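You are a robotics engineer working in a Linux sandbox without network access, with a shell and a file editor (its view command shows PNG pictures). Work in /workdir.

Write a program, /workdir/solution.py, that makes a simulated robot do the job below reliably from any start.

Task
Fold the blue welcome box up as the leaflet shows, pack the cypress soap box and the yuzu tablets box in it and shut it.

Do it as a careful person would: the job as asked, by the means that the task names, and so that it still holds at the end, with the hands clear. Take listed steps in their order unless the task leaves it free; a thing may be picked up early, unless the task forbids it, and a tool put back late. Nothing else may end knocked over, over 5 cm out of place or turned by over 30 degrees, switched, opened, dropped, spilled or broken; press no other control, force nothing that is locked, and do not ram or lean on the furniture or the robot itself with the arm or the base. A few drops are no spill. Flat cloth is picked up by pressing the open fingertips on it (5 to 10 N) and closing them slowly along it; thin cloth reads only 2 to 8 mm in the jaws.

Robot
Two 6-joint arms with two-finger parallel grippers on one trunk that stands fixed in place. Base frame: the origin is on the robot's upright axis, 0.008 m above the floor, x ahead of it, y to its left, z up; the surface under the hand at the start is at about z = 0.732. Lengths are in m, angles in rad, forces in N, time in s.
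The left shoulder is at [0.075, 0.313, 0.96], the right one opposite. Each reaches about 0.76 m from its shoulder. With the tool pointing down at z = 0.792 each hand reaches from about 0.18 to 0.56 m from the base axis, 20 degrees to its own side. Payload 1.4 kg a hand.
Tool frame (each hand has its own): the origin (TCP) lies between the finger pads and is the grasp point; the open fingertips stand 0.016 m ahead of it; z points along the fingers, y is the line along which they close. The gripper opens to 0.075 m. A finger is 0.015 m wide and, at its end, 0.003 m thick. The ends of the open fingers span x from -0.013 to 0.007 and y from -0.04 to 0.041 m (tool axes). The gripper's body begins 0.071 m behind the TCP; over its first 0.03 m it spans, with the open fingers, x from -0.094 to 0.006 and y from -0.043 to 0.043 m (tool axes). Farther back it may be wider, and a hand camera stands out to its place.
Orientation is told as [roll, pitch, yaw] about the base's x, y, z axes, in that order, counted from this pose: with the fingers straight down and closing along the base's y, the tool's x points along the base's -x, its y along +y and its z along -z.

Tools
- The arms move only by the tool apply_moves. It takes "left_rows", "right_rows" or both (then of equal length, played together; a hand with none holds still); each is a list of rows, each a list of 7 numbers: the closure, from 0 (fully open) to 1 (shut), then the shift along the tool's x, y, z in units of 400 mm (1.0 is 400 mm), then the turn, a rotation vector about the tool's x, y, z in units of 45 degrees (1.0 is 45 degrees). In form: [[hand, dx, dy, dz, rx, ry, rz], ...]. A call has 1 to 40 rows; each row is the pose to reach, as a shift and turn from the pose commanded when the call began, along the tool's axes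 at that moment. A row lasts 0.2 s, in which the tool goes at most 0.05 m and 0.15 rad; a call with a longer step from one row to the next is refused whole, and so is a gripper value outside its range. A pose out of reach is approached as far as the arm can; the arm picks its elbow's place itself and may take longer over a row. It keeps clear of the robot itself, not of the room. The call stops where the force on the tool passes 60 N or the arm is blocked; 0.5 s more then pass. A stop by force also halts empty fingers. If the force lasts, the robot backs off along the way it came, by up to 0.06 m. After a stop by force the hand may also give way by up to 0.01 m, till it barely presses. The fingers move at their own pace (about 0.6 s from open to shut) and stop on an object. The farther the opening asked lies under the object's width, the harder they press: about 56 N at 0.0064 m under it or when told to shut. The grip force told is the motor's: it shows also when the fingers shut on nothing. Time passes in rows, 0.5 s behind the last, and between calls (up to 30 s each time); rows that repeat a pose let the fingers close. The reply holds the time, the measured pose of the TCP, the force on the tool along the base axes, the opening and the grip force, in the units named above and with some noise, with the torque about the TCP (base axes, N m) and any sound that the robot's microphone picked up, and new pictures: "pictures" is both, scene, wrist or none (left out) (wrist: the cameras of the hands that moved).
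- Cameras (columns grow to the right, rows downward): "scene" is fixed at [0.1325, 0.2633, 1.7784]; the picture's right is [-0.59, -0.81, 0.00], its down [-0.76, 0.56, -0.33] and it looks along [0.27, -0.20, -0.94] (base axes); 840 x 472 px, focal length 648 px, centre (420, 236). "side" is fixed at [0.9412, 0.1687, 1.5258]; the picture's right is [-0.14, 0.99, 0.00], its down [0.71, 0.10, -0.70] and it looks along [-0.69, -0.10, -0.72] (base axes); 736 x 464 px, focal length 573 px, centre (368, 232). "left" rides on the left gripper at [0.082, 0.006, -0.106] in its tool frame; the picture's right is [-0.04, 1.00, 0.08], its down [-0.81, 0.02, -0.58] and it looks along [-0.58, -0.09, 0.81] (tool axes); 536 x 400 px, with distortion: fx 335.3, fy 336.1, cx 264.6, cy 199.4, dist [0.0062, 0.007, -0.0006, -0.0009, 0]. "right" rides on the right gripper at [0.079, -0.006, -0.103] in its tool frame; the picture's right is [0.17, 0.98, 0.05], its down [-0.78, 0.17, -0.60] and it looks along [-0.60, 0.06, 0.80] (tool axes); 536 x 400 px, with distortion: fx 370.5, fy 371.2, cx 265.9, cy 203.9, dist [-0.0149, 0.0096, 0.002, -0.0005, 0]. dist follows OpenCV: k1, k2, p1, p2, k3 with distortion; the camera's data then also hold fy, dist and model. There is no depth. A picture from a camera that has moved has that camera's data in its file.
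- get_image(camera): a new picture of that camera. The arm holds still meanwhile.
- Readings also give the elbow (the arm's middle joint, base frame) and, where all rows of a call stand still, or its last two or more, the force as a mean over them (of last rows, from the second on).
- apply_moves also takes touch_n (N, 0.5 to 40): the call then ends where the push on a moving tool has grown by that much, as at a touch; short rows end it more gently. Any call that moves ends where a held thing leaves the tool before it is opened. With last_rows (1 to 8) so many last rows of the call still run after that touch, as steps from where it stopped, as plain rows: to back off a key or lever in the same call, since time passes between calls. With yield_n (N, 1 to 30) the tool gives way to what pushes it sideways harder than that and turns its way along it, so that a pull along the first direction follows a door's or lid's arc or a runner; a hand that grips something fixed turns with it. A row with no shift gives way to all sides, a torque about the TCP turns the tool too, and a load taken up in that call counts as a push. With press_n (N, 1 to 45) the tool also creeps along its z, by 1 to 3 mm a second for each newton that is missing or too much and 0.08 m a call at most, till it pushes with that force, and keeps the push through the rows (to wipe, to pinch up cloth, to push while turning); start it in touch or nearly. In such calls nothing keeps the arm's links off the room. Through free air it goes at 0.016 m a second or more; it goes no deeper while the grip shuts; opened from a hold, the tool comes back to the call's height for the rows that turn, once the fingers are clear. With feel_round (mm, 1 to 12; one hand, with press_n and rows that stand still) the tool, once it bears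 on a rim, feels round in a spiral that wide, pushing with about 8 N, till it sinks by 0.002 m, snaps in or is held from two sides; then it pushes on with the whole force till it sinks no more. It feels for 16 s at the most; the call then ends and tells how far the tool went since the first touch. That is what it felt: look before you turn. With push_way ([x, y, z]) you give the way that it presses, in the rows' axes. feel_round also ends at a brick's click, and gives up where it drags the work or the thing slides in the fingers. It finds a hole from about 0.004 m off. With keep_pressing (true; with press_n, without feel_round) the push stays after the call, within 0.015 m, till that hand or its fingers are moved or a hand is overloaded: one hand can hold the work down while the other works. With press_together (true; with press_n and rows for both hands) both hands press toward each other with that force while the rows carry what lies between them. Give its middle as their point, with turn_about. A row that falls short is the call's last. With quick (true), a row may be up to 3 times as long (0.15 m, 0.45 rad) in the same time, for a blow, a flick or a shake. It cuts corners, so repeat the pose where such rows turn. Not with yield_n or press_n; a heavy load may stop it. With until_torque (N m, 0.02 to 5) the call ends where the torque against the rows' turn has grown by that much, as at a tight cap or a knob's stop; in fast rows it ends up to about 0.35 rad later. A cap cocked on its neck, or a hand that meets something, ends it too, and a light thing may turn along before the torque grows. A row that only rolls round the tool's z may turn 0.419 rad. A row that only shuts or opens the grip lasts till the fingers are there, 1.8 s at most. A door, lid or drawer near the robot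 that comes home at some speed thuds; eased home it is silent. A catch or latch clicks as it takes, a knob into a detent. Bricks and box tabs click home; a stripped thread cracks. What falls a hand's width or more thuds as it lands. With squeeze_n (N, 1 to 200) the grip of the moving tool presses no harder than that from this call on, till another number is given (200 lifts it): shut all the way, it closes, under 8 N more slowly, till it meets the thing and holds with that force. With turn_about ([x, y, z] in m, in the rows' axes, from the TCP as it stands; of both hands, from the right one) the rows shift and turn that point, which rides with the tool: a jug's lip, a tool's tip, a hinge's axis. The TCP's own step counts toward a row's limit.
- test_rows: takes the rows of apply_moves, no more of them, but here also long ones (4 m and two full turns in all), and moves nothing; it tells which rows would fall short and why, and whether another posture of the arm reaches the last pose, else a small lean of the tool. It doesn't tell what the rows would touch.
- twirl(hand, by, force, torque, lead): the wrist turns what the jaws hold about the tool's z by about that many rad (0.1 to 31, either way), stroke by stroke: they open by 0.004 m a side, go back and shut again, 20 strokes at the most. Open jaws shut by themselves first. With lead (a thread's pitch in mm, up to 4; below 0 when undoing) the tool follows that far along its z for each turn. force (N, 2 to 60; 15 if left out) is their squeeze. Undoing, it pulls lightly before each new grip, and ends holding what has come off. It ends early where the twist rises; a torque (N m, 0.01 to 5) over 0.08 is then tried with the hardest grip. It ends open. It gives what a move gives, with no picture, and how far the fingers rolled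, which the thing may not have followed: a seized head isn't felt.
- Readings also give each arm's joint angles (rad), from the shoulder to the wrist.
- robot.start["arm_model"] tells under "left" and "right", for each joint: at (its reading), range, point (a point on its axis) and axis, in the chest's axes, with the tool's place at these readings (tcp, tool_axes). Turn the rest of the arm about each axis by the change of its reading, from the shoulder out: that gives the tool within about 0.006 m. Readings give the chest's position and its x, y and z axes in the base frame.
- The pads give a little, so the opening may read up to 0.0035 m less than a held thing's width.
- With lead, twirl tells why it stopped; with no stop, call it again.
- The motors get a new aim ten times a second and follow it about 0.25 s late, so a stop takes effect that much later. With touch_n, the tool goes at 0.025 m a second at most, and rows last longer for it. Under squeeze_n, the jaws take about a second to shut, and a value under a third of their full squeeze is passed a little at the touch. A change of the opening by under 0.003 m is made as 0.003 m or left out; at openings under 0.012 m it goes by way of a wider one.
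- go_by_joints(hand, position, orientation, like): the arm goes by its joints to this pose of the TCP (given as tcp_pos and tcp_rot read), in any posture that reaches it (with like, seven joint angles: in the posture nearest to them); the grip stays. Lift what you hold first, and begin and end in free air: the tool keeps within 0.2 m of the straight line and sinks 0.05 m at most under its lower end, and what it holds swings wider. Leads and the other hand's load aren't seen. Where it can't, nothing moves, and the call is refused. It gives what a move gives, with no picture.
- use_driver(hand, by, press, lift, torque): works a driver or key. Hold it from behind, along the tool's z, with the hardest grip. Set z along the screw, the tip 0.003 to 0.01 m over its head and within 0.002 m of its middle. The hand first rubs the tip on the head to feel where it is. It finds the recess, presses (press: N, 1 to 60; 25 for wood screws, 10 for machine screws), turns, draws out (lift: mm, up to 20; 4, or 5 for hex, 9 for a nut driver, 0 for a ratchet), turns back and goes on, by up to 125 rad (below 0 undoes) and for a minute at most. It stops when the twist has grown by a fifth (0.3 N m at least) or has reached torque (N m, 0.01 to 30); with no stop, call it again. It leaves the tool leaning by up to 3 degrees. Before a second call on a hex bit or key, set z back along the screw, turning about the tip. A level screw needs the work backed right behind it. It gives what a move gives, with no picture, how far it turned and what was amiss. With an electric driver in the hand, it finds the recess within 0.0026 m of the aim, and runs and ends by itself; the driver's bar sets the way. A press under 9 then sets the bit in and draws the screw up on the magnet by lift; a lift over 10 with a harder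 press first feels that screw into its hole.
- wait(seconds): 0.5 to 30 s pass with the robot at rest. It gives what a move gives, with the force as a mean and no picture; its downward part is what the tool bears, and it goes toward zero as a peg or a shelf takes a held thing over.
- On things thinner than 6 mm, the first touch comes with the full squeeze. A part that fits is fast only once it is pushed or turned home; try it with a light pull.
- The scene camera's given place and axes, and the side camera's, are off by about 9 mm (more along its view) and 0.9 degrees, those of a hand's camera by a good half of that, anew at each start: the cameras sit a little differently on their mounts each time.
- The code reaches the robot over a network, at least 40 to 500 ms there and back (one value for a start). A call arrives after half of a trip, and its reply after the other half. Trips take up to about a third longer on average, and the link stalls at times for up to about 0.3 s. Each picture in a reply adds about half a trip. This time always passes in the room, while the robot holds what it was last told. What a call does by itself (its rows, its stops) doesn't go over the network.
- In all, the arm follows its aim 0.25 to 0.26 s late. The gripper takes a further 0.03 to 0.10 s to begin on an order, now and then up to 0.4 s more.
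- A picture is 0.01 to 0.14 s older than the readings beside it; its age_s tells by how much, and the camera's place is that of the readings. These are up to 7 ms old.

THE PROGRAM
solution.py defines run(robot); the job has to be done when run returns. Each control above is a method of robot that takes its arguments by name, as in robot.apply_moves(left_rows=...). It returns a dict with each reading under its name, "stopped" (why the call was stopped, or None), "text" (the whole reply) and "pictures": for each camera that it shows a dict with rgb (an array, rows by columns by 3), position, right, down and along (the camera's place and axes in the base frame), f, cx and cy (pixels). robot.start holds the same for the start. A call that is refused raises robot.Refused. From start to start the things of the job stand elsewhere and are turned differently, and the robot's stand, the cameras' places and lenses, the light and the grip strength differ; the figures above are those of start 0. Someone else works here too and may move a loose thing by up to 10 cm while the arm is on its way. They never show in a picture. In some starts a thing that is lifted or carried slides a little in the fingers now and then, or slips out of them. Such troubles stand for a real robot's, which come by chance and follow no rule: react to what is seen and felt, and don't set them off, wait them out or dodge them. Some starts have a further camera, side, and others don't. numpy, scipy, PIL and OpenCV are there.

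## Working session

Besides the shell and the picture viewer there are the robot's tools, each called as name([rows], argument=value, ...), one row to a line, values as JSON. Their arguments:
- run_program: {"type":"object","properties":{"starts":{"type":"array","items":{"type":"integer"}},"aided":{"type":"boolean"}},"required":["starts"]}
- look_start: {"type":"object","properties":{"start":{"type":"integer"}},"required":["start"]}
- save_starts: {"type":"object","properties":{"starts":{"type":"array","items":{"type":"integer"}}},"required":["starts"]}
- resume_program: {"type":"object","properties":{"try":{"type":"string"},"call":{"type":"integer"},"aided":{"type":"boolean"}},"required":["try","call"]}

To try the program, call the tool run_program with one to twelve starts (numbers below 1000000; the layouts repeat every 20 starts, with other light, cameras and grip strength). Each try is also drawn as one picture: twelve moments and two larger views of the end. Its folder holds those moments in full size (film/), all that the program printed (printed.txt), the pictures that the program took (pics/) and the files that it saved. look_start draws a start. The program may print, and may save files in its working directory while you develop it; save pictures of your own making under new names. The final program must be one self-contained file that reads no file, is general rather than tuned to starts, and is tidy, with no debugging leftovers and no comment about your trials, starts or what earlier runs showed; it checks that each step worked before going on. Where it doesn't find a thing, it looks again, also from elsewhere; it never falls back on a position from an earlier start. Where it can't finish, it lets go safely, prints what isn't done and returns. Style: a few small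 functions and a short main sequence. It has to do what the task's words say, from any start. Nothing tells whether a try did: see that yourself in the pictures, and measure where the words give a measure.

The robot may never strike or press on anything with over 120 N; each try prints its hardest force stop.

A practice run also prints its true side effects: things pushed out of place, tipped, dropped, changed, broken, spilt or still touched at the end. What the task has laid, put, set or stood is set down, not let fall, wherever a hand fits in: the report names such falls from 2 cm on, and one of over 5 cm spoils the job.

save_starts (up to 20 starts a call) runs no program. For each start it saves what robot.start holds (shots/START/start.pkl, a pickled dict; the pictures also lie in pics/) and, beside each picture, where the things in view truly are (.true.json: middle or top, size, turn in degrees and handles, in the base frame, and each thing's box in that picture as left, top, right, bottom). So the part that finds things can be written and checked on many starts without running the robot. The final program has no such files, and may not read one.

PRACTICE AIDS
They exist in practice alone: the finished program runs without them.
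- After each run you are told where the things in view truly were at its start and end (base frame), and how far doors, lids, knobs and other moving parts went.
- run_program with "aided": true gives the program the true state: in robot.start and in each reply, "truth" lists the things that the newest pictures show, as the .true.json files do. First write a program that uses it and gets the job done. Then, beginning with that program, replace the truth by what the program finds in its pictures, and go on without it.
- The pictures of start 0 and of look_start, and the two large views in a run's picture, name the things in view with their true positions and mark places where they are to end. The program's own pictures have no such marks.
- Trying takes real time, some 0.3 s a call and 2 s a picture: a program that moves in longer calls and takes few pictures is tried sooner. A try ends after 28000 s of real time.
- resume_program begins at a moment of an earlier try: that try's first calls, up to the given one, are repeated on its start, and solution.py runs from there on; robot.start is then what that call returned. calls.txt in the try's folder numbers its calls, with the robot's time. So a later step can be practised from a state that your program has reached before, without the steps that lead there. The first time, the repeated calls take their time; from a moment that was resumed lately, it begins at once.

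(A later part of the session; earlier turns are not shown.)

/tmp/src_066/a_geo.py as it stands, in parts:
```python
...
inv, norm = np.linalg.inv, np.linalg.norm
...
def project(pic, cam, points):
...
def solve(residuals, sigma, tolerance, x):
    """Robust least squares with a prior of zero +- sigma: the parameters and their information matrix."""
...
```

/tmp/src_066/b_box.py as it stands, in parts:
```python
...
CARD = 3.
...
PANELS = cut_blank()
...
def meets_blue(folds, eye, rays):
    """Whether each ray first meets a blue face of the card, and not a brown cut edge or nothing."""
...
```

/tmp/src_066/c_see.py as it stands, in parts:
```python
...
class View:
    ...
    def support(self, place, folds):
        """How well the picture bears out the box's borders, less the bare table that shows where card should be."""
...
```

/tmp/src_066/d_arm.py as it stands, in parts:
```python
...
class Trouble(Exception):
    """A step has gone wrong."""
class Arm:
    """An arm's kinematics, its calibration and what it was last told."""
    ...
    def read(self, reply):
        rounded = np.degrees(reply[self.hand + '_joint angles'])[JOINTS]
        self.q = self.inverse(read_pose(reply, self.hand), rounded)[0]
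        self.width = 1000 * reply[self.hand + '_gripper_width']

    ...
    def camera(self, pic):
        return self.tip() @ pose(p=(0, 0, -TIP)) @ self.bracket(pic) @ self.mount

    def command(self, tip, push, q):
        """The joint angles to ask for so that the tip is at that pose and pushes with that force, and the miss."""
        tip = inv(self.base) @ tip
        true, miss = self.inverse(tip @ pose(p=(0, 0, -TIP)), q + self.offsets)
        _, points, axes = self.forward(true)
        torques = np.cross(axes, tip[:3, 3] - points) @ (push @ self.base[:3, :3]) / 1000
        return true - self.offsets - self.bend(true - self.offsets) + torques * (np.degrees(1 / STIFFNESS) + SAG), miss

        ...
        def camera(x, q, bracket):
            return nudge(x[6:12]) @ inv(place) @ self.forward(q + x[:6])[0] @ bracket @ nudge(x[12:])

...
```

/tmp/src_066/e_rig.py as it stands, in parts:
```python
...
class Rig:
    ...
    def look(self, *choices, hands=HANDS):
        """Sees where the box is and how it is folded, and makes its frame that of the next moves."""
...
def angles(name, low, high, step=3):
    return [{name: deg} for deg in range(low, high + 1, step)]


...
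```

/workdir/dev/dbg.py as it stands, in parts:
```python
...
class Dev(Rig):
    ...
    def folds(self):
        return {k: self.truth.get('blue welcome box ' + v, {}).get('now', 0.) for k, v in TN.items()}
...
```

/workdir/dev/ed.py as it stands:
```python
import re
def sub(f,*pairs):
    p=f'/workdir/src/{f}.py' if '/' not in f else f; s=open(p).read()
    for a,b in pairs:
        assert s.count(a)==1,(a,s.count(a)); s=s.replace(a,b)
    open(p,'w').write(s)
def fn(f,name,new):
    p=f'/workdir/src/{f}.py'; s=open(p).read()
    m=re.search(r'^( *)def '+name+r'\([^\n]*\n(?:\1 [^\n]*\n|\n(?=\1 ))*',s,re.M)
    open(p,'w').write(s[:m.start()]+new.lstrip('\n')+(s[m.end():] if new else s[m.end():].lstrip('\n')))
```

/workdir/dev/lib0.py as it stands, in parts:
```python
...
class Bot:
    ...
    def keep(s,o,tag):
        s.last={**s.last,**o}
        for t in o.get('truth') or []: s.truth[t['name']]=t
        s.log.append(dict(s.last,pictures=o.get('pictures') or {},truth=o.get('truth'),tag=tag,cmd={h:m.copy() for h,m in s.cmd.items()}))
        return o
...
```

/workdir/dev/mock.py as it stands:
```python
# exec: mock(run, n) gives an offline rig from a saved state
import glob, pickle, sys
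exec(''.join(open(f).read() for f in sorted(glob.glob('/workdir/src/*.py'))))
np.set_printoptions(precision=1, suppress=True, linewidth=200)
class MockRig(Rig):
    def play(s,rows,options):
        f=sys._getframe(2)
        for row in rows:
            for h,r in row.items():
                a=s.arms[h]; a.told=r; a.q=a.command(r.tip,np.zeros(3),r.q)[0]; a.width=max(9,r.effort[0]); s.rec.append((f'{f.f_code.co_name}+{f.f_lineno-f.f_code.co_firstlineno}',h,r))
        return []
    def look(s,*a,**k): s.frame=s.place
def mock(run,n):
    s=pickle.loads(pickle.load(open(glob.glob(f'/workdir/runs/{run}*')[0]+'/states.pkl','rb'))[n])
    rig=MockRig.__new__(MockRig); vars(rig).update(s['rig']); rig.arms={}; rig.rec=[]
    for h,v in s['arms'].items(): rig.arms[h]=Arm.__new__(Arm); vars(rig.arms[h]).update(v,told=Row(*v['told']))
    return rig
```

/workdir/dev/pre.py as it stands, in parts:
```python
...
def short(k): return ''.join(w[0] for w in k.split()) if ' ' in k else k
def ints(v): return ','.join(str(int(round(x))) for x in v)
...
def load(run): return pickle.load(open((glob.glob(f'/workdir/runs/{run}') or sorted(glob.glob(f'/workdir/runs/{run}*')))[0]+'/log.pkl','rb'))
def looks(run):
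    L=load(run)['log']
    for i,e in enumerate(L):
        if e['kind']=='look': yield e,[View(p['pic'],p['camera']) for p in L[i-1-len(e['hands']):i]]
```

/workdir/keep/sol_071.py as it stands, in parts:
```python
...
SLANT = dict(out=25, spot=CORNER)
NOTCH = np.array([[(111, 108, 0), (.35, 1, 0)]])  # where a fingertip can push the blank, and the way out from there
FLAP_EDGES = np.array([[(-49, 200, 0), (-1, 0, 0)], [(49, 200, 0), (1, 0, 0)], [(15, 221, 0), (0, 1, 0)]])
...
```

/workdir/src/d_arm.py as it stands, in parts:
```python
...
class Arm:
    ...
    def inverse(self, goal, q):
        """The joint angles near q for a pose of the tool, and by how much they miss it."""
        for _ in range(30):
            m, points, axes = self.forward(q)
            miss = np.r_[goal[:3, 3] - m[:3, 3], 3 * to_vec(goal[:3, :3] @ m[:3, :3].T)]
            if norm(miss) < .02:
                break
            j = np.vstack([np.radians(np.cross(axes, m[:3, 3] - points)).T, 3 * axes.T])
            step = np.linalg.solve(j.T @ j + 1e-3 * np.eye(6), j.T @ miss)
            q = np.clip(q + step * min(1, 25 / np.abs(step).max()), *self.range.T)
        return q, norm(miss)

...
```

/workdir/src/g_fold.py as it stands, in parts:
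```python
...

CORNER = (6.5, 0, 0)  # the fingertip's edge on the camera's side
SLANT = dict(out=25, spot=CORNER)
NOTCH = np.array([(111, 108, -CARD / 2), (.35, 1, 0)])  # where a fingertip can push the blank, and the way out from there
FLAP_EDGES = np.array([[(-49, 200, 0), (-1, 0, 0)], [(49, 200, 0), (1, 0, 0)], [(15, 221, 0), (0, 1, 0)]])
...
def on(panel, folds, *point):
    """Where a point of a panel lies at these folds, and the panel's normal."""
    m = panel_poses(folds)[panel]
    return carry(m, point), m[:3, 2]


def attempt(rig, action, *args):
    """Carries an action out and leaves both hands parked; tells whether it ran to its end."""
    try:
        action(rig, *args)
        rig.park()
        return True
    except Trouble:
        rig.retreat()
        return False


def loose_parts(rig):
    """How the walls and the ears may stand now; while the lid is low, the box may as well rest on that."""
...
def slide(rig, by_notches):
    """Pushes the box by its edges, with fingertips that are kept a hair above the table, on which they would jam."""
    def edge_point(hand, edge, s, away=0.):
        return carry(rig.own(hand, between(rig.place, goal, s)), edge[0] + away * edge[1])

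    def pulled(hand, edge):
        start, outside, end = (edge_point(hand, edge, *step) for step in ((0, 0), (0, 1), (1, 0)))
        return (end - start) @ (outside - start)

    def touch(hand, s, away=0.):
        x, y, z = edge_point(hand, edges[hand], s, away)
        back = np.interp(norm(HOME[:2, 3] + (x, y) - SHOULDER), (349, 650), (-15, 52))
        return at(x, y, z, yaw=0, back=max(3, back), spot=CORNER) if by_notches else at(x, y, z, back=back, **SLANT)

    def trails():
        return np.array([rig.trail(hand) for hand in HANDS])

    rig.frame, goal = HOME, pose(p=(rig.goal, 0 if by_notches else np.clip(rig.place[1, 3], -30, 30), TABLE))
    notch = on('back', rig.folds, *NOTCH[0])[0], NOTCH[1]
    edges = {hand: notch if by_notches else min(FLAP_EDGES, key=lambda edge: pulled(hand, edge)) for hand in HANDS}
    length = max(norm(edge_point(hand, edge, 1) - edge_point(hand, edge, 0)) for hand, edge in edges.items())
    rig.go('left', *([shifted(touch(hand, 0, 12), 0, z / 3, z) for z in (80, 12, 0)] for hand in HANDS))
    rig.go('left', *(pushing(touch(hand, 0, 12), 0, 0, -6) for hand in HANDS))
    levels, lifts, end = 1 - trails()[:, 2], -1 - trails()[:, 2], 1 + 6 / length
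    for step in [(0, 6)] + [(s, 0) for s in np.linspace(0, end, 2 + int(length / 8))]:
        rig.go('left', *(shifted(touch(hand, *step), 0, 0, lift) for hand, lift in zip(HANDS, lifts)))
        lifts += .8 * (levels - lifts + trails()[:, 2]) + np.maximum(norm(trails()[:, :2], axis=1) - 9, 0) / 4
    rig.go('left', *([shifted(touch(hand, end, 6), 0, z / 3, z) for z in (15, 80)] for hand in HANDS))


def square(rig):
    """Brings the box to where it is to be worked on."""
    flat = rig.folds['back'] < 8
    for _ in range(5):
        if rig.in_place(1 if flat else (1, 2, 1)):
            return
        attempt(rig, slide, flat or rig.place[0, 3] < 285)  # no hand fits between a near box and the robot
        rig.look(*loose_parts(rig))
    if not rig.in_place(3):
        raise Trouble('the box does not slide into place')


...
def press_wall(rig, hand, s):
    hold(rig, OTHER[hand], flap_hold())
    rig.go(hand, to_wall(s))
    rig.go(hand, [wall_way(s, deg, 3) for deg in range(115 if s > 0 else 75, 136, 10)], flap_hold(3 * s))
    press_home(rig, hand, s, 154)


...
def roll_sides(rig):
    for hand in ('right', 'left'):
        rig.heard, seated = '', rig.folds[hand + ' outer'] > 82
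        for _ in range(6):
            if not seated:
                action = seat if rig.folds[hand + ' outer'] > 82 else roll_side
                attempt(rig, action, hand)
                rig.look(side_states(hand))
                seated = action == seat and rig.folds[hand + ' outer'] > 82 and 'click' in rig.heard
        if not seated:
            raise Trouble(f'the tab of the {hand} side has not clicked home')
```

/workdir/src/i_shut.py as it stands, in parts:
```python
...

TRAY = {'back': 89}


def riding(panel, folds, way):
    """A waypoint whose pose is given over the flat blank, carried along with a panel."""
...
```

```bash
cd /workdir && cat runs/079_start26/trace.txt | cut -c1-140
```

```text
0 124 slide 
1 125 slide+21 || l -3,130,18.1 e2,-1,3 r -16,108,18.3 e0,-1,3
1 126 slide+22 || l -12,136,6.0 e-8,5,-10 r -23,114,6.4 e-6,6,-9
1 127 slide+25 floor=8|| l -7,126,6.2 e0,1,1 r -19,104,6.8 e0,1,1
1 128 slide+25 floor=15|| l -10,120,6.3 e-1,1,1 r -19,97,8.1 e1,1,2
1 129 slide+25 || l -2,118,7.6 e0,-1,1 r -12,96,6.8 e0,-1,1
1 130 slide+25 || l 4,118,6.5 e-2,-1,1 r -4,97,8.1 e0,-1,2
1 131 slide+25 || l 11,117,7.0 e-1,-1,1 r 4,98,7.9 e0,0,3
1 132 slide+25 || l 19,117,7.1 e-1,0,1 r 11,99,7.3 e0,0,2
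1 133 slide+25 || l 26,115,6.4 e-1,-1,0 r 20,99,7.5 e0,0,3
1 134 slide+25 || l 33,115,7.9 e-1,0,2 r 27,100,7.3 e0,0,2
1 135 slide+25 || l 41,114,8.2 e-1,0,3 r 36,100,7.7 e0,-1,3
1 136 slide+25 || l 48,113,5.4 e-1,-1,1 r 43,102,6.5 e0,0,2
1 137 slide+25 || l 56,113,7.2 e0,-1,1 r 52,102,8.3 e1,0,3
1 138 slide+25 || l 62,113,7.9 e-1,0,2 r 59,102,8.1 e0,-1,3
1 139 slide+25 || l 70,111,7.1 e-1,-1,2 r 67,104,7.3 e1,0,3
1 140 slide+25 || l 77,110,6.2 e-1,-1,1 r 75,105,7.4 e0,0,3
1 141 slide+25 || l 84,110,7.1 e-1,-1,2 r 82,105,8.0 e0,-1,3
1 142 slide+25 || l 91,109,8.0 e-1,-1,2 r 90,105,6.3 e-1,-1,2
1 143 slide+25 || l 98,108,7.3 e-1,-1,2 r 98,106,8.2 e0,-1,3
1 144 slide+25 || l 105,108,7.1 e-1,-1,2 r 105,107,7.0 e-1,0,1
1 145 slide+25 || l 112,107,7.3 e-2,-1,1 r 114,105,9.1 e0,-3,3
1 146 slide+25 || l 120,106,7.7 e-1,-1,1 r 121,107,6.7 e-1,-1,1
1 147 slide+27 || l 122,138,93.7 e-2,-2,-3 r 123,140,94.0 e-1,-1,-2
1 148 park+2 || l -106,223,175 e-1,-2,0 r -104,224,174 e1,-1,-1
0 151   look 251,17,-3 e0,-1,0 floor15-1 back15-1
0 151 slide 
1 152 slide+21 || l -2,130,2.0 e0,-1,2 r -14,108,2.5 e0,-1,3
1 153 slide+22 || l -2,131,-0.2 e-1,0,0 r -14,109,1.3 e0,0,1
1 154 slide+25 || l -4,127,0.8 e1,2,2 r -17,104,2.7 e-1,2,2
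1 155 slide+25 || l -7,122,0.8 e0,2,2 r -18,97,2.5 e0,1,3
1 156 slide+25 |box 4,0,1| l -5,122,0.6 e-6,4,2 r -13,98,2.0 e-3,1,2
1 157 slide+25 |box 14,-1,1| l 3,120,1.4 e-6,2,2 r -2,98,2.0 e-1,0,2
1 158 slide+25 |box 23,-2,2| l 10,119,0.5 e-6,2,2 r 7,99,2.1 e-1,0,2
1 159 slide+25 |box 33,-2,1| l 20,116,0.8 e-4,0,2 r 15,99,2.4 e0,0,2
1 160 slide+25 |box 39,-3,1| l 26,116,0.4 e-5,0,2 r 23,100,2.7 e-1,0,2
1 161 slide+25 |box 49,-2,0| l 38,115,0.4 e-1,0,1 r 30,101,1.8 e-2,0,2
1 162 slide+25 |box 58,-1,0| l 47,114,0.8 e0,0,1 r 39,101,2.3 e-1,0,2
1 163 slide+25 |box 67,-3,1| l 55,113,0.6 e0,-1,1 r 49,103,2.2 e0,1,2
1 164 slide+25 |box 75,-3,1| l 61,111,1.0 e-1,-2,1 r 57,103,2.7 e-1,0,2
1 165 slide+25 |box 82,-4,1| l 69,111,0.1 e-1,-2,1 r 64,103,2.3 e-2,0,2
1 166 slide+25 |box 91,-4,1| l 77,110,1.0 e0,-2,1 r 73,105,1.9 e-1,0,2
1 167 slide+25 |box 98,-5,1| l 84,109,1.3 e-1,-2,1 r 80,105,2.7 e-2,0,2
1 168 slide+25 |box 104,-5,1| l 91,109,1.2 e-1,-1,1 r 85,105,2.4 e-5,-1,2
1 169 slide+25 |box 111,-6,1| l 97,109,0.6 e-3,-1,1 r 94,106,2.9 e-5,-1,2
1 170 slide+25 |box 121,-7,2| l 107,108,1.8 e-1,-1,1 r 104,107,3.0 e-3,-1,2
1 171 slide+25 |box 124,-13,3| l 109,108,0.8 e-7,0,0 r 108,108,2.5 e-7,0,2
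1 172 slide+25 |box 134,-17,5| l 118,107,1.1 e-5,-1,0 r 122,109,3.5 e-2,1,2
1 173 slide+27 |box 134,-17,5| l 124,140,76.8 e-1,0,-4 r 124,141,77.5 e-1,0,-3
1 174 park+2 |box 134,-17,5| l -105,226,175 e0,1,0 r -103,225,175 e2,0,0
0 177   look 384,-8,2 e0,-1,0 back15-0
0 177 pry right -38 45
1 178 pry+7 floor=7 back=9|| r -75,44,14 e1,-1,4
1 179 pry+8 floor=0 back=4|| r -81,49,-4 e-6,4,-5
1 180 pry+9 back=11|box -3,-1,0| r -81,51,-4 e-7,6,-5 w71
1 181 pry+10 front=17|box -32,-21,-1| r -67,52,-6 e-1,7,-28
1 182 pry+11 |box -43,-30,-1| r -117,71,22 e-44,26,6
1 183 pry+12 floor=12|box -4,-13,-2| r -75,44,110 e1,-1,0
1 184 park+2 |box -4,-13,-2| l -105,226,175 e0,1,0 r -102,223,176 e3,-2,1
0 187   look 380,-22,0 e0,-1,0 front17+0 back12+0
0 187 STOP
```

```bash
cd /workdir && cat > /tmp/e.py <<'EOF'
exec(open('/workdir/dev/ed.py').read())
sub('g_fold',("""    notch = on('back', rig.folds, *NOTCH[0])[0], NOTCH[1]
    edges = {hand: notch if by_notches""","""    edges = {hand: NOTCH if by_notches"""),("(111, 108, -CARD / 2)","(111, 108, 0)"),("rig.place[0, 3] < 285","rig.place[0, 3] < 270"))
EOF
python3 /tmp/e.py; for r in runs/071_* ; do grep -A7 "^0.* pry right" $r/trace.txt | grep -E "pry\+(9|10|11)" | cut -d' ' -f4- | sed 's/floor=[0-9-]* *//; s/back=[0-9-]* *//; s/ r [-0-9,]* / /' | tr '\n' ';' | cut -c1-330; done
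```

```text
|| e-7,4,-6 w70;front=15|box -12,-10,0| e-5,9,-16;|box -23,-20,-2| e-35,16,2;
|| e-8,3,-7 w69;front=40|| e-7,1,-7 w54;front=15|| e-14,2,-1;
|| e-5,5,-6 w71;front=43|| e-7,1,-4 w58;front=21|| e-13,1,0;
|| e-6,3,-5 w70;front=14|box -3,-1,0| e6,0,-16;|box -3,-1,0| e-11,1,0;|box -3,1,0| e-8,5,-5 w67;front=54|| e-7,2,-5 w52;front=26|| e-12,2,0;
|box -3,0,0| e-7,6,-5 w69;front=11|box -19,-16,0| e-6,8,-22;|box -19,-16,0| e-31,15,3;|box -4,0,0| e-7,4,-5 w69;front=51|| e3,-5,-12 w52;front=20|| e-12,2,0;
|| e-8,3,-8 w70;front=40|| e-8,0,-7 w54;front=15|| e-16,2,-2;
|box -3,1,0| e-9,4,-7 w68;front=16|box -3,0,0| e7,1,-17;|box -3,0,0| e-10,1,-1;
|| e-8,5,-6 w66;front=11|box -4,-1,0| e9,-3,-22;|box -4,-1,0| e-16,3,0;|| e-8,5,-6 w65;front=50|| e7,-9,-16 w53;front=19|| e-12,8,0;
|box -3,0,1| e-8,3,-7 w70;front=13|box -25,-36,-3| e-22,30,-15;|box -22,-46,-4| e-36,38,3;
|| e-7,5,-4 w68;front=11|box -7,-4,0| e17,-15,-30;|box -7,-4,0| e-21,5,2;|| e-8,6,-4 w67;front=50|| e16,-16,-21 w53;front=19|| e-12,7,0;
|| e-7,6,-7 w68;front=16|box -5,-2,1| e7,3,-17;|box -5,-2,1| e-12,4,-1;
```

```bash
cd /workdir && awk '$2>=176 && $2<=193' runs/071_start39/trace.txt | cut -c1-170; cat > /tmp/t.py <<'EOF'
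exec(open('/workdir/dev/mock.py').read())
import traceback
n=[int(l.split()[1]) for l in open('/workdir/runs/071_start39/trace.txt') if 'press_wall left 1' in l][0]
rig=mock('071_start39',n)
_row=Arm.row
def row(a,tip,e,q):
    qq,m=a.command(tip,e[1:],q)
    if m>1: print(a.hand,(inv(rig.frame)@tip)[:3,3],qq,round(m,1))
    return _row(a,tip,e,q)
Arm.row=row
try: press_wall(rig,'left',1)
except Trouble: traceback.print_exc()
EOF
python3 /tmp/t.py 2>&1 | tail -22
```

```text
1 176 press_home+4 front=145 lfe=-17 rfe=-17|box 5,-1,-1| l -10,-54,30 e4,2,1 r -9,169,-1 e-9,4,-8
1 177 press_home+4 lfe=-20 rfe=-20|box 5,-1,-1| l -10,-54,30 e4,2,1 r -9,169,-1 e-9,4,-8
1 178 press_home+4 lfe=-22 rfe=-22|box 5,-1,-1| l -9,-54,30 e4,2,1 r -9,169,-1 e-9,4,-8
1 179 press_home+7 front=85 lfe=-8 rfe=-8|box 5,-1,-1| l -107,225,174 e-2,0,-1 r -7,169,-0 e-7,4,-7
1 180 let_go+1 |box 3,0,0| r -1,215,117 e-1,0,0
1 181 park+2 |box 3,0,0| l -105,226,174 e0,1,-1 r -104,226,175 e1,1,0
0 184   look 386,-12,0 e0,1,0 front85-0 back77-1 lfe-8-0 lbe-1+1 rfe-8+0 rbe-1+1
0 184 press_wall left 1
1 185 hold+3 || r 1,165,20 e1,0,2
1 186 hold+4 || r -5,169,-1 e-5,4,-8
0 186 TROUBLE a pose is out of the left hand's reach
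1 187 retreat+8 || l -105,226,173 e0,1,-1 r -1,181,129 e0,0,-1
1 188 park+2 || l -106,226,175 e-1,1,0 r -102,225,174 e3,0,-1
0 191   look 386,-12,-1 e0,1,0 front85-0 back77-0 lfe-8-0 lbe-1+0 rfe-8+0 rbe-1+1
0 191 press_wall left 1
1 192 hold+3 || r 3,165,18 e3,0,0
1 193 hold+4 || r -4,169,0 e-4,4,-7
Traceback (most recent call last):
  File "/tmp/t.py", line 11, in <module>
    try: press_wall(rig,'left',1)
         ~~~~~~~~~~^^^^^^^^^^^^^^
  File "<string>", line 968, in press_wall
  File "<string>", line 593, in go
  File "<string>", line 575, in plan
  File "/tmp/t.py", line 9, in row
    return _row(a,tip,e,q)
  File "<string>", line 465, in row
Trouble: a pose is out of the left hand's reach
left [150.   19.1  47.7] [ 29.2  80.3  23.6  76.3  68.6 -65.6] 73.6
```

```bash
cd /workdir && cat > /tmp/e.py <<'EOF'
exec(open('/workdir/dev/ed.py').read())
sub('d_arm',("""            step = np.linalg.solve(j.T @ j + 1e-3 * np.eye(6), j.T @ miss)
""","""            for _ in range(2):  # once more without the joints that are at their limits
                step = np.linalg.solve(j.T @ j + 1e-3 * np.eye(6), j.T @ miss)
                j = j * (np.clip(q + step, *self.range.T) != q)
"""))
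EOF
python3 /tmp/e.py; python3 /tmp/t.py 2>&1 | tail; cat src/c_see.py; cat dev/tl.py | cut -c1-300; cat dev/lk.py | cut -c1-300
```

```text
left [150.   19.1  47.7] [ 29.2  75.2  23.6  68.8  68.7 -65.4] 3.5
left [150.   19.1  47.7] [ 29.2  75.2  23.6  68.8  68.7 -65.4] 3.5


# ---------------------------------------------------------------- seeing

CELL = 2.
MAP = np.stack(np.meshgrid(np.arange(-100, 900, CELL), np.arange(-700, 700, CELL), 0., indexing='ij'), -1)[:, :, 0]


def cells(points):
    """Where points lie in MAP, as OpenCV's columns and rows."""
    return np.round((points - MAP[0, 0])[:, 1::-1] / CELL).astype(np.int32)


class View:
    """A picture and the pose of its camera."""

    def __init__(self, pic, camera):
        self.pic, self.camera = pic, camera
        rgb = pic['rgb'].astype(np.float32)
        soft = cv2.GaussianBlur(rgb, (0, 0), .7)
        self.tint = rgb[..., 2] - rgb[..., 0]
        cold = (soft[..., 2] - soft[..., 0]) / (soft.sum(2) + 30)
        self.blue = np.clip(cold / np.clip(.7 * np.median(np.r_[cold[cold > .04], .17]), .06, .12), -1, 1)
        warm = soft[..., 0] - soft[..., 2]
        self.bare = cv2.erode(np.uint8(warm > max(8, .45 * np.percentile(warm, 80))), np.ones((5, 5)))

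    def borders(self, camera, folds):
        """The rim points at which blue should end, their pixels and the outward normals there."""
        which = np.arange(len(RIM))
        points, ahead = rim_points(folds, which), rim_points(folds, which, 1.)
        rays = points - camera[:3, 3]
        aside = np.cross(rays, ahead - points)
        aside *= (.5 / self.pic['f'] * norm(rays, axis=1) / (norm(aside, axis=1) + 1e-9))[:, None]
        inner, outer = meets_blue(folds, camera[:3, 3], np.r_[rays - aside, rays + aside]).reshape(2, -1)
        uv, on, off = project(self.pic, camera, [points, ahead, points + aside * (1. * inner - outer)[:, None]])
        normals = (on - uv)[:, ::-1] * (1, -1)
        normals *= (np.sign(((off - uv) * normals).sum(1)) / (norm(normals, axis=1) + 1e-9))[:, None]
        keep = (inner != outer) & (uv > 6).all(1) & (uv < np.subtract(self.blue.shape[::-1], 7)).all(1)
        return which[keep], uv[keep], normals[keep]

    def edges(self, camera, folds, reach):
        """Like borders, but with the pixels at which blue does end, looked for within reach."""
        which, uv, normals = self.borders(camera, folds)
        if not len(which):
            return which, uv, normals
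        steps = np.arange(-reach - 2.5, reach + 2.6, .5)
        lines, along = uv[:, None] + steps[:, None] * normals[:, None], normals[:, None, ::-1] * (1, -1)
        tint, blue = (sum(sample(m, lines + k * along) for k in (-1, 0, 1)) / 3 for m in (self.tint, self.blue))
        drop = tint[:, 2:-6] - tint[:, 6:-2]
        ends = (blue[:, :-8] > .6) & (np.minimum(blue[:, 6:-2], blue[:, 8:]) < .2)
        i, k = np.arange(len(uv)), np.argmax((drop * ends)[:, 1:-1], 1) + 1
        a, b, c = drop[i, k - 1], drop[i, k], drop[i, k + 1]
        offset = steps[k + 4] + .25 * (a - c) / np.minimum(a - 2 * b + c, -1e-3)
        seen = uv + offset[:, None] * normals
        across, aside = (np.abs(seen @ d.T - (uv * d).sum(1)) for d in (normals, along[:, 0]))
        rivals = (normals @ normals.T > .8) & (aside < 5) & (across < np.abs(offset)[:, None] - 1)
        found = ends[i, k] & (b >= np.maximum(a, c)) & (b > 8) & ~rivals.any(1)
        return which[found], seen[found], normals[found]

    def support(self, place, folds):
        """How well the picture bears out the box's borders, less the bare table that shows where card should be."""
        _, uv, normals = self.borders(inv(place) @ self.camera, folds)
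        if not len(uv):
            return 0.
        inner, *outer = np.maximum(sample(self.blue, np.array([uv + k * normals for k in (-1.8, .8, 1.6)])), 0)
        shape = np.zeros_like(self.bare)
        for p in outlines(place, folds):
            cv2.fillConvexPoly(shape, np.round(project(self.pic, self.camera, p)).astype(np.int32), 1)
        pixel = norm((self.camera - place)[:3, 3]) / self.pic['f']
        return np.sum(inner * (1 - 1.7 * np.minimum(*outer)) - .3) - np.count_nonzero(shape & self.bare) * pixel ** 2 / 15

    def from_above(self, image, height):
        """An image of this view, laid out on MAP at that height."""
        return sample(image, project(self.pic, self.camera, MAP + (0, 0, height)))


def fit_edges(views, model, sigma, reaches):
    """Fits x so that model(x), each view's camera in the box frame and the folds, explains the edges seen.

    Gives x, its information matrix and the number of rim points that agree."""
    x = np.zeros(len(sigma))
    for reach in reaches:
        cameras, folds = model(x)
        found = [view.edges(camera, folds, reach) for view, camera in zip(views, cameras)]

        def misses(y):
            cameras, folds = model(y)
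            return np.concatenate([((project(view.pic, camera, rim_points(folds, which)) - uv) * normals).sum(1)
                                   for view, camera, (which, uv, normals) in zip(views, cameras, found)])

        x, information = solve(misses, sigma, reach / 4, x)
    return x, information, np.sum(np.abs(misses(x)) < .8)


def search_box(view, place, folds, reach, turns):
    """The place near this one at which the box's silhouette covers the blue in the picture best, and how well."""
    half = int(300 / CELL)
    (column, row), = cells(place[None, :3, 3])
    size = 2 * (half + int(reach / CELL)) + 1
    blue = cv2.getRectSubPix(view.from_above(view.blue, place[2, 3]), (size, size), (float(column), float(row)))
    eye, found = view.camera[:3, 3] - place[:3, 3], []
    for deg in turns:
        turned, shape = pose(rz(deg) @ place[:3, :3]), np.zeros((2 * half + 1,) * 2, np.float32)
        for p in outlines(turned, folds):
            shadow = eye + (p - eye) * eye[2] / (eye[2] - p[:, 2:])
            cv2.fillConvexPoly(shape, np.round(shadow[:, 1::-1] / CELL + half).astype(np.int32), 1)
        pattern = 2 * shape - cv2.dilate(shape, np.ones((17, 17)))
        _, score, _, at_cell = cv2.minMaxLoc(cv2.matchTemplate(blue, pattern, cv2.TM_CCORR))
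        shift = CELL * (np.array(at_cell[::-1]) - int(reach / CELL))
        found.append((pose(p=place[:3, 3] + (*shift, 0)) @ turned, score / np.abs(pattern).sum()))
    return max(found, key=lambda f: f[1])


def aim_camera(view, place, spread):
    """The camera's pose, within spread of the given one, at which the flat blank covers the blue in the picture best."""
    inside = np.zeros(MAP.shape[:2], np.uint8)
    for p in outlines(place, {}):
        cv2.fillConvexPoly(inside, cells(p), 1)
    signs = (2. * inside - cv2.dilate(inside, np.ones((21, 21))))[::4, ::4]
    points, signs = MAP[::4, ::4][signs != 0] + (0, 0, place[2, 3] + CARD), signs[signs != 0]
    camera = view.camera
    for limit in (spread, spread / 2.5, spread / 6):
        tilts = np.linspace(-limit, limit, 9)
        camera = max((camera @ nudge((0, 0, 3 * z, a, b, c)) for a, b, c, z in product(tilts, tilts, *[tilts[1::3]] * 2)),
                     key=lambda m: sample(view.blue, project(view.pic, m, points[None]))[0] @ signs)
    return camera


def fit_camera(view, place, spreads):
    """The camera's pose over the flat blank and its information matrix, or None; its aim may be off by these spreads."""
    def fit(camera):
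        x, information, count = fit_edges([view], lambda y: ([camera @ nudge(y)], {}), [15] * 3 + [3] * 3, (14, 9, 5, 3, 2))
        return count, camera @ nudge(x), information

    count, camera, information = max((fit(inv(place) @ aim_camera(view, place, s)) for s in spreads), key=lambda f: f[0])
    return (camera, information) if count > max(60, .25 * len(view.borders(camera, {})[0])) else None


def fit_box(views, place, folds):
    """The box's place and folds from a close guess at them, and the number of rim points that agree."""
    def state(y):
        return place @ pose(rz(y[2]), (*y[:2], 0)), {name: deg + d for (name, deg), d in zip(folds.items(), y[3:])}

    def model(y):
        moved, bent = state(y)
        return [inv(moved) @ view.camera for view in views], bent

    x, _, count = fit_edges(views, model, [10, 10, 5] + [2] * len(folds), (8, 4, 2, 2))
    return *state(x), count


def track_box(views, place, folds, choices):
    """The box's place and folds now, from what they were; each of the choices lists what some folds may have become."""
    def refine(place, folds):
        for _ in range(2):
            for choice in choices:
                folds = max(({**folds, **change} for change in choice),
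                            key=lambda f: sum(view.support(place, f) for view in views))
            place, folds, count = fit_box(views, place, folds)
        return place, folds, count

    guesses = [place, search_box(views[0], place, folds, 130, range(-40, 41, 2))[0]]
    if np.less(gap(*guesses), (5, 2.5)).all():
        guesses.pop()
    return max((refine(guess, folds) for guess in guesses), key=lambda fit: fit[2])
# tl.py RUN..: re-run the tracker on logged looks, print those that are off
exec(open('/workdir/dev/pre.py').read())
from multiprocessing import Pool
def one(run):
    o=[]; E=[]; t=time.time()
    for e,V in looks(run):
        if e['tbox'] is None: continue
        names={k for c in e['choices'] for d in c for k in d}; T=e['tfolds']
        f0={k:v if k in names or abs(v-T[k])<15 else T[k] for k,v in e['before'][1].items()}
        p,f,n=track_box(V,e['before'][0],f0,e['choices']); d=xyw(inv(e['tbox'])@p); E.append([*abs(d),n])
        bad=[f'{short(k)}{T[k]:.0f}{v-T[k]:+.0f}' for k,v in f.items() if abs(v-T[k])>(15 if k.endswith(('top','inner')) else 4 if k in names else 8)]
        if bad or abs(d).max()>2.5: o.append(f"{e['n']}:e{ints(d)} {' '.join(bad)}")
    return f"{run} n={len(E)} mean {np.mean(E,0)} min {np.min(E,0)[3]} {(time.time()-t)/len(E):.1f}s "+' | '.join(o) if E else run
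R=sorted(os.path.basename(d) for a in sys.argv[1:] for d in glob.glob(f'/workdir/runs/{a}*'))
with Pool(2) as p: print('\n'.join(p.map(one,R)))
# lk.py RUN n,n [t|e]: overlays of the looks ending at these calls (truth or estimate)
exec(open('/workdir/dev/pre.py').read())
O=[]
for e,V in looks(sys.argv[1]):
    if e['n'] in eval(sys.argv[2]+','):
        f=e['tfolds'] if sys.argv[3:]!=['e'] else e['folds']
        O+=[overlay(v,e['place'],f,(440,330),text=str(e['n'])) for v in V]
grid(O,3)
```

```bash
cd /workdir && grep "^0 " runs/071_start38/trace.txt | awk '$2>=150 && $2<=260' | cut -c1-170; grep "^0 " runs/071_start25/trace.txt | awk '$2>=350' | cut -c1-200
```

```text
0 157   look 381,-1,1 e-1,1,0 front84-0 back77-0 lfe-4+0 lbe-1+1 rfe-4+0 rbe-1+1
0 157 press_wall left 1
0 173   look 382,0,1 e0,1,0 front84+0 back84-1 lfe-4+1 lbe-4-0 rfe-4+0 rbe-4+1
0 173 fold_ear left back
0 183   look 383,2,1 e0,0,1 front77-1 back76+1 lfe-4-0 lbe83+1 rfe-4-1 rbe-4-0
0 183 fold_ear left front
0 193   look 383,4,0 e0,-1,0 front78-8 back76-0 lfe86-87 lbe83+1 rfe-4+5 rbe-4-1
0 193 fold_ear left front
0 203   look 383,7,0 e-1,0,0 front77-8 back76-0 lfe92-1 lbe83+1 rfe-4+5 rbe-4-1
0 203 fold_ear right back
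0 213   look 384,6,0 e0,0,0 front76+1 back76-1 lfe92+0 lbe83+1 rfe-4-0 rbe86-0
0 213 fold_ear right front
0 223   look 384,4,0 e0,0,-1 front77-7 back76-1 lfe92+1 lbe83+1 rfe86-87 rbe86-0
0 223 fold_ear right front
0 233   look 385,3,1 e1,0,0 front76+1 back76-1 lfe92+1 lbe83+1 rfe91-96 rbe86-0
0 233 fold_ear right front
0 243   look 384,1,1 e-1,1,0 front76+1 back76-0 lfe92+1 lbe83+1 rfe91-1 rbe86+1
0 243 roll_side right
0 249   look 382,-1,2 e-1,0,0 front88+0
0 259   look 382,4,2 e-1,0,0 back84-0 ro31-0 rt1-0 ri1+1
0 354   look 371,1,0 e-5,-3,0 lid-1+4 tuck-0-4
0 360   c 14,-3,92 z3 t0 y 6,-5,91 z21 t0
0 363   look 376,3,0 e0,-1,0 tuck-0-5
0 364   near c35,18,-54
0 364 fold_wing left
0 370   look 378,1,0 e2,-2,0 tuck-0-7
0 383   look 378,1,0 e1,-1,0 back90+6 lid-1-6 tuck-0-7 lw92-2
0 383 fold_wing right
0 389   look 378,1,0 e1,-1,0 back90+10 lid-1-9 tuck-0-6
0 402   look 380,4,1 e0,-1,0 back90+8 lid-0-10 tuck-0-6 rw89-52
0 402 fold_wing right
0 408   look 381,5,1 e1,1,0 back90+5 lid-0-9 tuck-0-5 rw89-47
0 421   look 381,4,2 e0,-1,0 rw95-1
0 421 close_lid right
0 427   look 382,5,2 e0,-1,0 
0 451   c 14,-2,94 z3 t0 y 6,-4,93 z21 t0
0 454   look 387,7,0 e1,-2,0 lid91+5 tuck88-6
0 454 DONE
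```

```bash
cd /workdir && python3 dev/lk.py 071_start25 354,402 t
```

```text
(no output)
```

View /workdir/v/m.png

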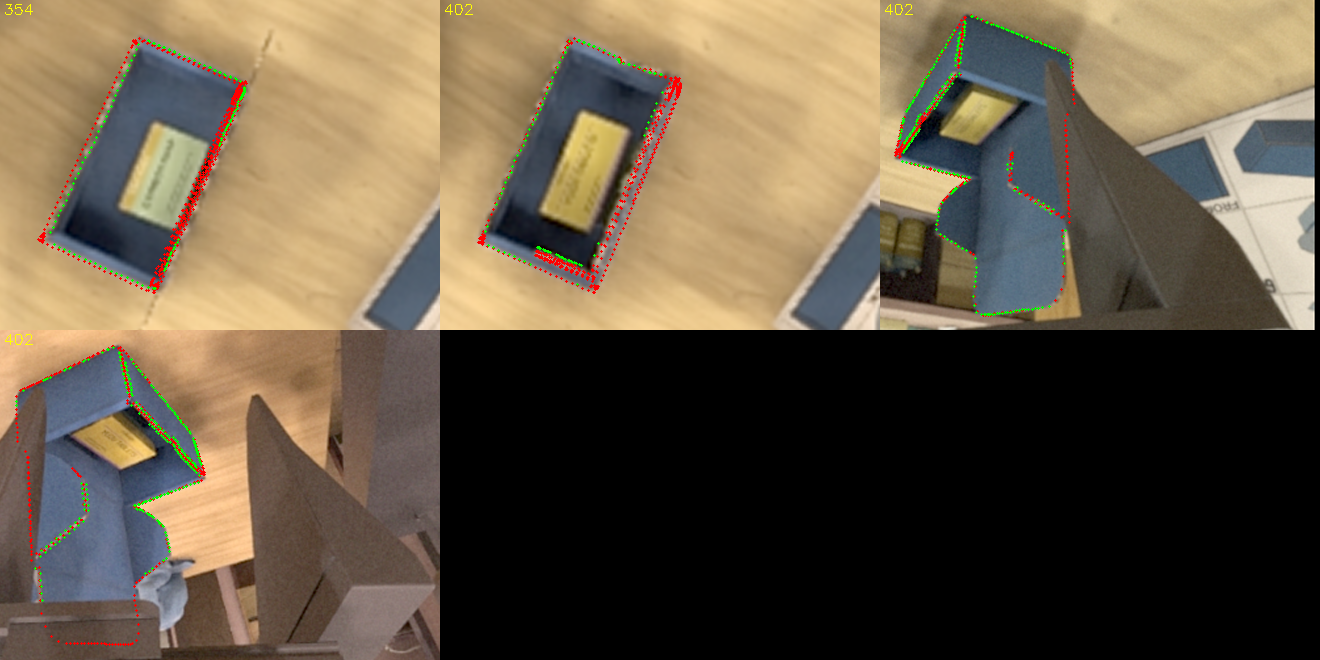

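```bash
cd /workdir && cat > /tmp/t.py <<'EOF'
exec(open('/workdir/dev/pre.py').read())
A=[];B=[]
for d in sorted(glob.glob('runs/071_*')+glob.glob('runs/066_*')):
    ns=[int(l.split()[1]) for l in open(d+'/trace.txt') if l.startswith('0') and ' put_in' in l]
    if not ns: continue
    e=[e for e in load(os.path.basename(d))['log'] if e['kind']=='look' and e['n']<=ns[0]][-1]
    A.append([e['tfolds'][k] for k in PANELS]); B.append([e['folds'][k] for k in PANELS])
A=np.array(A);B=np.array(B)
for i,k in enumerate(PANELS): print(short(k),A[:,i].min(),np.median(A[:,i]),A[:,i].max(),'| est',B[:,i].min().round(),B[:,i].max().round())
EOF
python3 /tmp/t.py; grep -n "def looks" -A12 dev/pre.py | cut -c1-220; sed -n '/^def pack/,$p' src/h_pack.py
```

```text
floor 0.0 0.0 0.0 | est -0.0 1.0
front 89.1 89.3 89.4 | est 89.0 90.0
back 89.2 89.3 90.0 | est 88.0 91.0
lid -1.0 0.05 0.8 | est -1.0 2.0
tuck -1.4 -1.1 0.6 | est -5.0 1.0
lfe 89.4 89.4 89.4 | est 80.0 93.0
lbe 89.4 89.4 89.4 | est 79.0 92.0
lw 1.3 1.3 1.3 | est -2.0 3.0
lo 89.5 89.5 89.5 | est 89.0 91.0
lt 92.1 92.8 94.5 | est 89.0 91.0
li 84.8 86.5 87.2 | est 90.0 91.0
rfe 89.4 89.4 89.4 | est 78.0 91.0
rbe 89.4 89.4 89.4 | est 77.0 89.0
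rw 0.0 0.1 1.4 | est -3.0 2.0
ro 89.5 89.5 89.5 | est 89.0 92.0
rt 91.7 92.75 93.6 | est 85.0 91.0
ri 85.7 86.55 87.5 | est 86.0 91.0
32:def looks(run):
33-    L=load(run)['log']
34-    for i,e in enumerate(L):
35-        if e['kind']=='look': yield e,[View(p['pic'],p['camera']) for p in L[i-1-len(e['hands']):i]]
def pack(rig):
    packed = 0
    for _ in range(8):
        item = min(spot_items(rig, 2 - packed), key=lambda i: i.size[0])
        before = contents(rig)
        attempt(rig, put_in, item, packed)
        rig.look()
        packed += int(norm(contents(rig) - before) > .12)
        if packed == 2:
            return
    raise Trouble('a small box could not be put in')
```

```bash
cd /workdir && cat > /tmp/t.py <<'EOF'
exec(open('/workdir/dev/pre.py').read())
for run,ns in (('071_start38',(193,233)),('066_start36',(182,)),('066_start39',(235,))):
    for e,V in looks(run):
        if e['n'] in ns:
            T=e['tfolds']; name=list(e['choices'][-1][0])[0]
            print(run,e['n'],name,'true',T[name],'front',T['front'])
            for i,v in enumerate(V): print('  front',i,ints([v.support(e['place'],{**T,'front':d}) for d in range(62,92,2)]))
            if name!='front':
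                for i,v in enumerate(V): print('  ',name,i,ints([v.support(e['place'],{**T,name:d}) for d in (-10,-5,0,10,30,60,70,78,82,86,90,94,100)]))
EOF
python3 /tmp/t.py; python3 dev/lk.py 071_start38 233 t
```

```text
071_start38 193 left front ear true 85.8 front 77.6
  front 0 75,106,110,112,110,84,95,100,104,123,115,70,37,20,10
  front 1 0,19,36,95,53,27,41,101,103,55,18,-1,-5,-7,-8
  front 2 -29,-19,-14,7,51,-45,-44,-21,39,15,-42,-74,-95,-101,-103
   left front ear 0 81,80,92,61,62,74,79,91,95,100,97,92,85
   left front ear 1 78,73,71,69,70,77,89,98,105,110,107,103,93
   left front ear 2 14,21,26,29,26,27,30,31,32,33,31,30,22
071_start38 233 right front ear true 90.7 front 75.8
  front 0 115,130,133,132,128,106,171,126,139,129,89,71,58,55,53
  front 1 -43,-24,-12,9,-2,-20,-2,39,19,-23,-51,-68,-70,-69,-70
  front 2 -16,-10,-6,50,12,15,43,68,35,-3,-24,-40,-38,-44,-40
   right front ear 0 128,120,127,104,92,99,102,115,137,135,138,133,125
   right front ear 1 25,32,38,42,38,40,42,43,42,41,39,37,35
   right front ear 2 41,26,25,29,31,36,48,53,59,69,70,62,51
066_start36 182 front true 84.3 front 84.3
  front 0 -31,9,48,84,103,141,153,156,151,136,211,157,159,171,122
  front 1 -30,3,19,20,89,14,-40,-61,-70,-38,17,77,55,-11,-39
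  front 2 -56,-29,-9,1,53,4,-64,-89,-84,-53,11,55,30,-28,-53
066_start39 235 right front ear true 94.0 front 78.1
  front 0 77,87,95,99,105,106,84,102,94,130,129,86,67,51,46
  front 1 -55,-44,-48,-2,-39,-54,-50,-22,-16,-10,-34,-71,-90,-99,-107
  front 2 -11,-6,34,45,-5,-7,19,40,49,42,-7,-25,-53,-50,-55
   right front ear 0 71,72,76,62,57,68,65,65,78,95,95,94,84
   right front ear 1 -32,-24,-21,-18,-20,-17,-17,-19,-21,-20,-18,-16,-15
   right front ear 2 9,7,13,10,10,24,26,30,32,38,45,50,48
```

View /workdir/v/m.png

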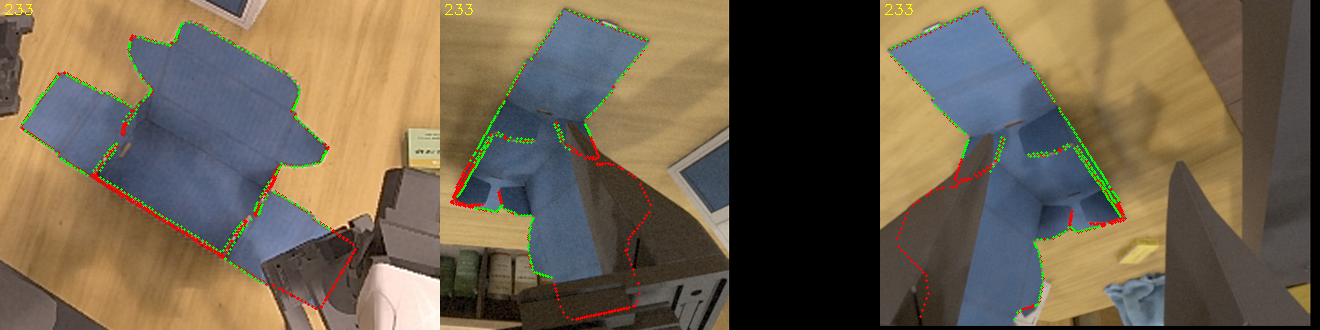

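```bash
cd /workdir && cp -r src keep/src_079 && cat > /tmp/e.py <<'EOF'
exec(open('/workdir/dev/ed.py').read())
sub('c_see',("""        uv, on, off = project(self.pic, camera, [points, ahead, points + aside * (1. * inner - outer)[:, None]])
""","""        aside *= (1. * inner - outer)[:, None]
        uv, on, off = project(self.pic, camera, [points, ahead, points + aside])
"""),
("""        return which[keep], uv[keep], normals[keep]
""","""        keep[keep] = meets_blue(folds, camera[:3, 3], (rays - 4.5 * aside)[keep])  # a face seen edge-on shows no colour
        return which[keep], uv[keep], normals[keep]
"""),
("def fit_box(views, place, folds):","def fit_box(views, place, folds, free):"),
("The box's place and folds from a close guess","The box's place and free folds from a close guess"),
("{name: deg + d for (name, deg), d in zip(folds.items(), y[3:])}","{**folds, **{name: folds[name] + d for name, d in zip(free, y[3:])}}"),
("[2] * len(folds)","[2] * len(free)"),("fit_box(views, place, folds)\n","fit_box(views, place, folds, free)\n"),
("    guesses = [place, search_box","""    named = {name for choice in choices for name in choice[0]}
    free = [name for name in folds if name in named or folds['left outer'] < 82]  # rolled sides make the tray rigid
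    guesses = [place, search_box"""))
sub('g_fold',("""        attempt(rig, action, *args)
        rig.look(*loose_parts(rig), angles(name, int(rig.folds[name]) - 9, 108, 2))
""","""        choices = *loose_parts(rig), angles(name, int(rig.folds[name]) - 9, 108, 2)
        if attempt(rig, action, *args):
            rig.folds[name] = good + 5
        rig.look(*choices)
"""),
("""            raise Trouble(f'the tab of the {hand} side has not clicked home')
""","""            raise Trouble(f'the tab of the {hand} side has not clicked home')
    rig.folds = dict(TRAY)
"""),
("CORNER = (6.5","TRAY = {name: 0. if name.endswith(('floor', 'lid', 'tuck', 'wing')) else 89.5 for name in PANELS}\nCORNER = (6.5"))
sub('i_shut',("TRAY = {'back': 89}\n\n\n",""))
EOF
python3 /tmp/e.py; python3 /tmp/t.py; head -8 src/i_shut.py
python3 - <<'EOF'
s=open('/workdir/dev/tl.py').read()
s=s.replace("        p,f,n=track_box","""        if e['n']>N0: f0.update({k:v for k,v in TRAY.items() if 'wing' not in k})
        if e['choices'] and len(e['choices'][-1][0])==1:
            k=list(e['choices'][-1][0])[0]; f0[k]=83 if 'ear' in k else 91 if 'wing' in k else 18 if f0[k]<13 and T[k]<40 else 62 if f0[k]<55 else 85
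        p,f,n=track_box""").replace("    for e,V in looks(run):","    N0=min([int(l.split()[1]) for l in open(f'/workdir/runs/{run}/trace.txt') if l.startswith('0') and ' put_in' in l]+[9999])\n    for e,V in looks(run):")
open('/workdir/dev/tl.py','w').write(s)
EOF
```

```text
071_start38 193 left front ear true 85.8 front 77.6
  front 0 77,108,112,114,111,84,95,140,172,135,116,71,38,20,11
  front 1 4,27,40,100,70,31,42,101,104,55,18,-1,-5,-7,-8
  front 2 -29,-17,-12,9,54,-16,-27,-3,46,19,-39,-71,-93,-98,-99
   left front ear 0 151,155,153,130,131,144,149,161,165,170,167,162,155
   left front ear 1 82,77,70,70,71,77,89,98,106,110,107,103,94
   left front ear 2 18,25,32,37,33,34,38,40,41,42,42,40,35
071_start38 233 right front ear true 90.7 front 75.8
  front 0 130,146,148,146,141,117,181,184,185,135,96,78,65,62,60
  front 1 -41,-21,-10,12,2,5,11,50,27,-19,-46,-64,-67,-68,-69
  front 2 -15,-8,-4,52,14,20,53,79,40,1,-19,-35,-33,-41,-38
   right front ear 0 165,161,165,139,131,135,137,150,172,171,173,168,161
   right front ear 1 25,33,46,51,47,48,51,53,52,51,49,48,45
   right front ear 2 56,42,37,41,43,48,61,65,71,81,83,75,64
066_start36 182 front true 84.3 front 84.3
  front 0 -31,9,49,85,105,143,156,160,153,136,211,209,220,180,121
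  front 1 -26,6,26,23,99,58,-27,-53,-67,-35,19,78,56,-11,-38
  front 2 -53,-25,-3,6,60,31,-52,-81,-81,-51,13,56,30,-28,-53
066_start39 235 right front ear true 94.0 front 78.1
  front 0 86,96,103,106,112,111,88,107,145,136,130,86,68,52,46
  front 1 -50,-39,-44,1,-12,-41,-42,-16,-15,-9,-34,-70,-89,-99,-106
  front 2 -11,-5,35,46,9,0,21,42,53,46,-4,-22,-50,-45,-49
   right front ear 0 136,136,122,118,110,120,117,116,130,147,147,146,136
   right front ear 1 -31,-24,-19,-16,-19,-16,-15,-15,-18,-17,-15,-15,-15
   right front ear 2 16,13,16,14,15,29,30,34,36,42,49,54,52


# ---------------------------------------------------------------- shutting

def riding(panel, folds, way):
    """A waypoint whose pose is given over the flat blank, carried along with a panel."""
    return panel_poses({**TRAY, **folds})[panel] @ way[0], way[1]
```

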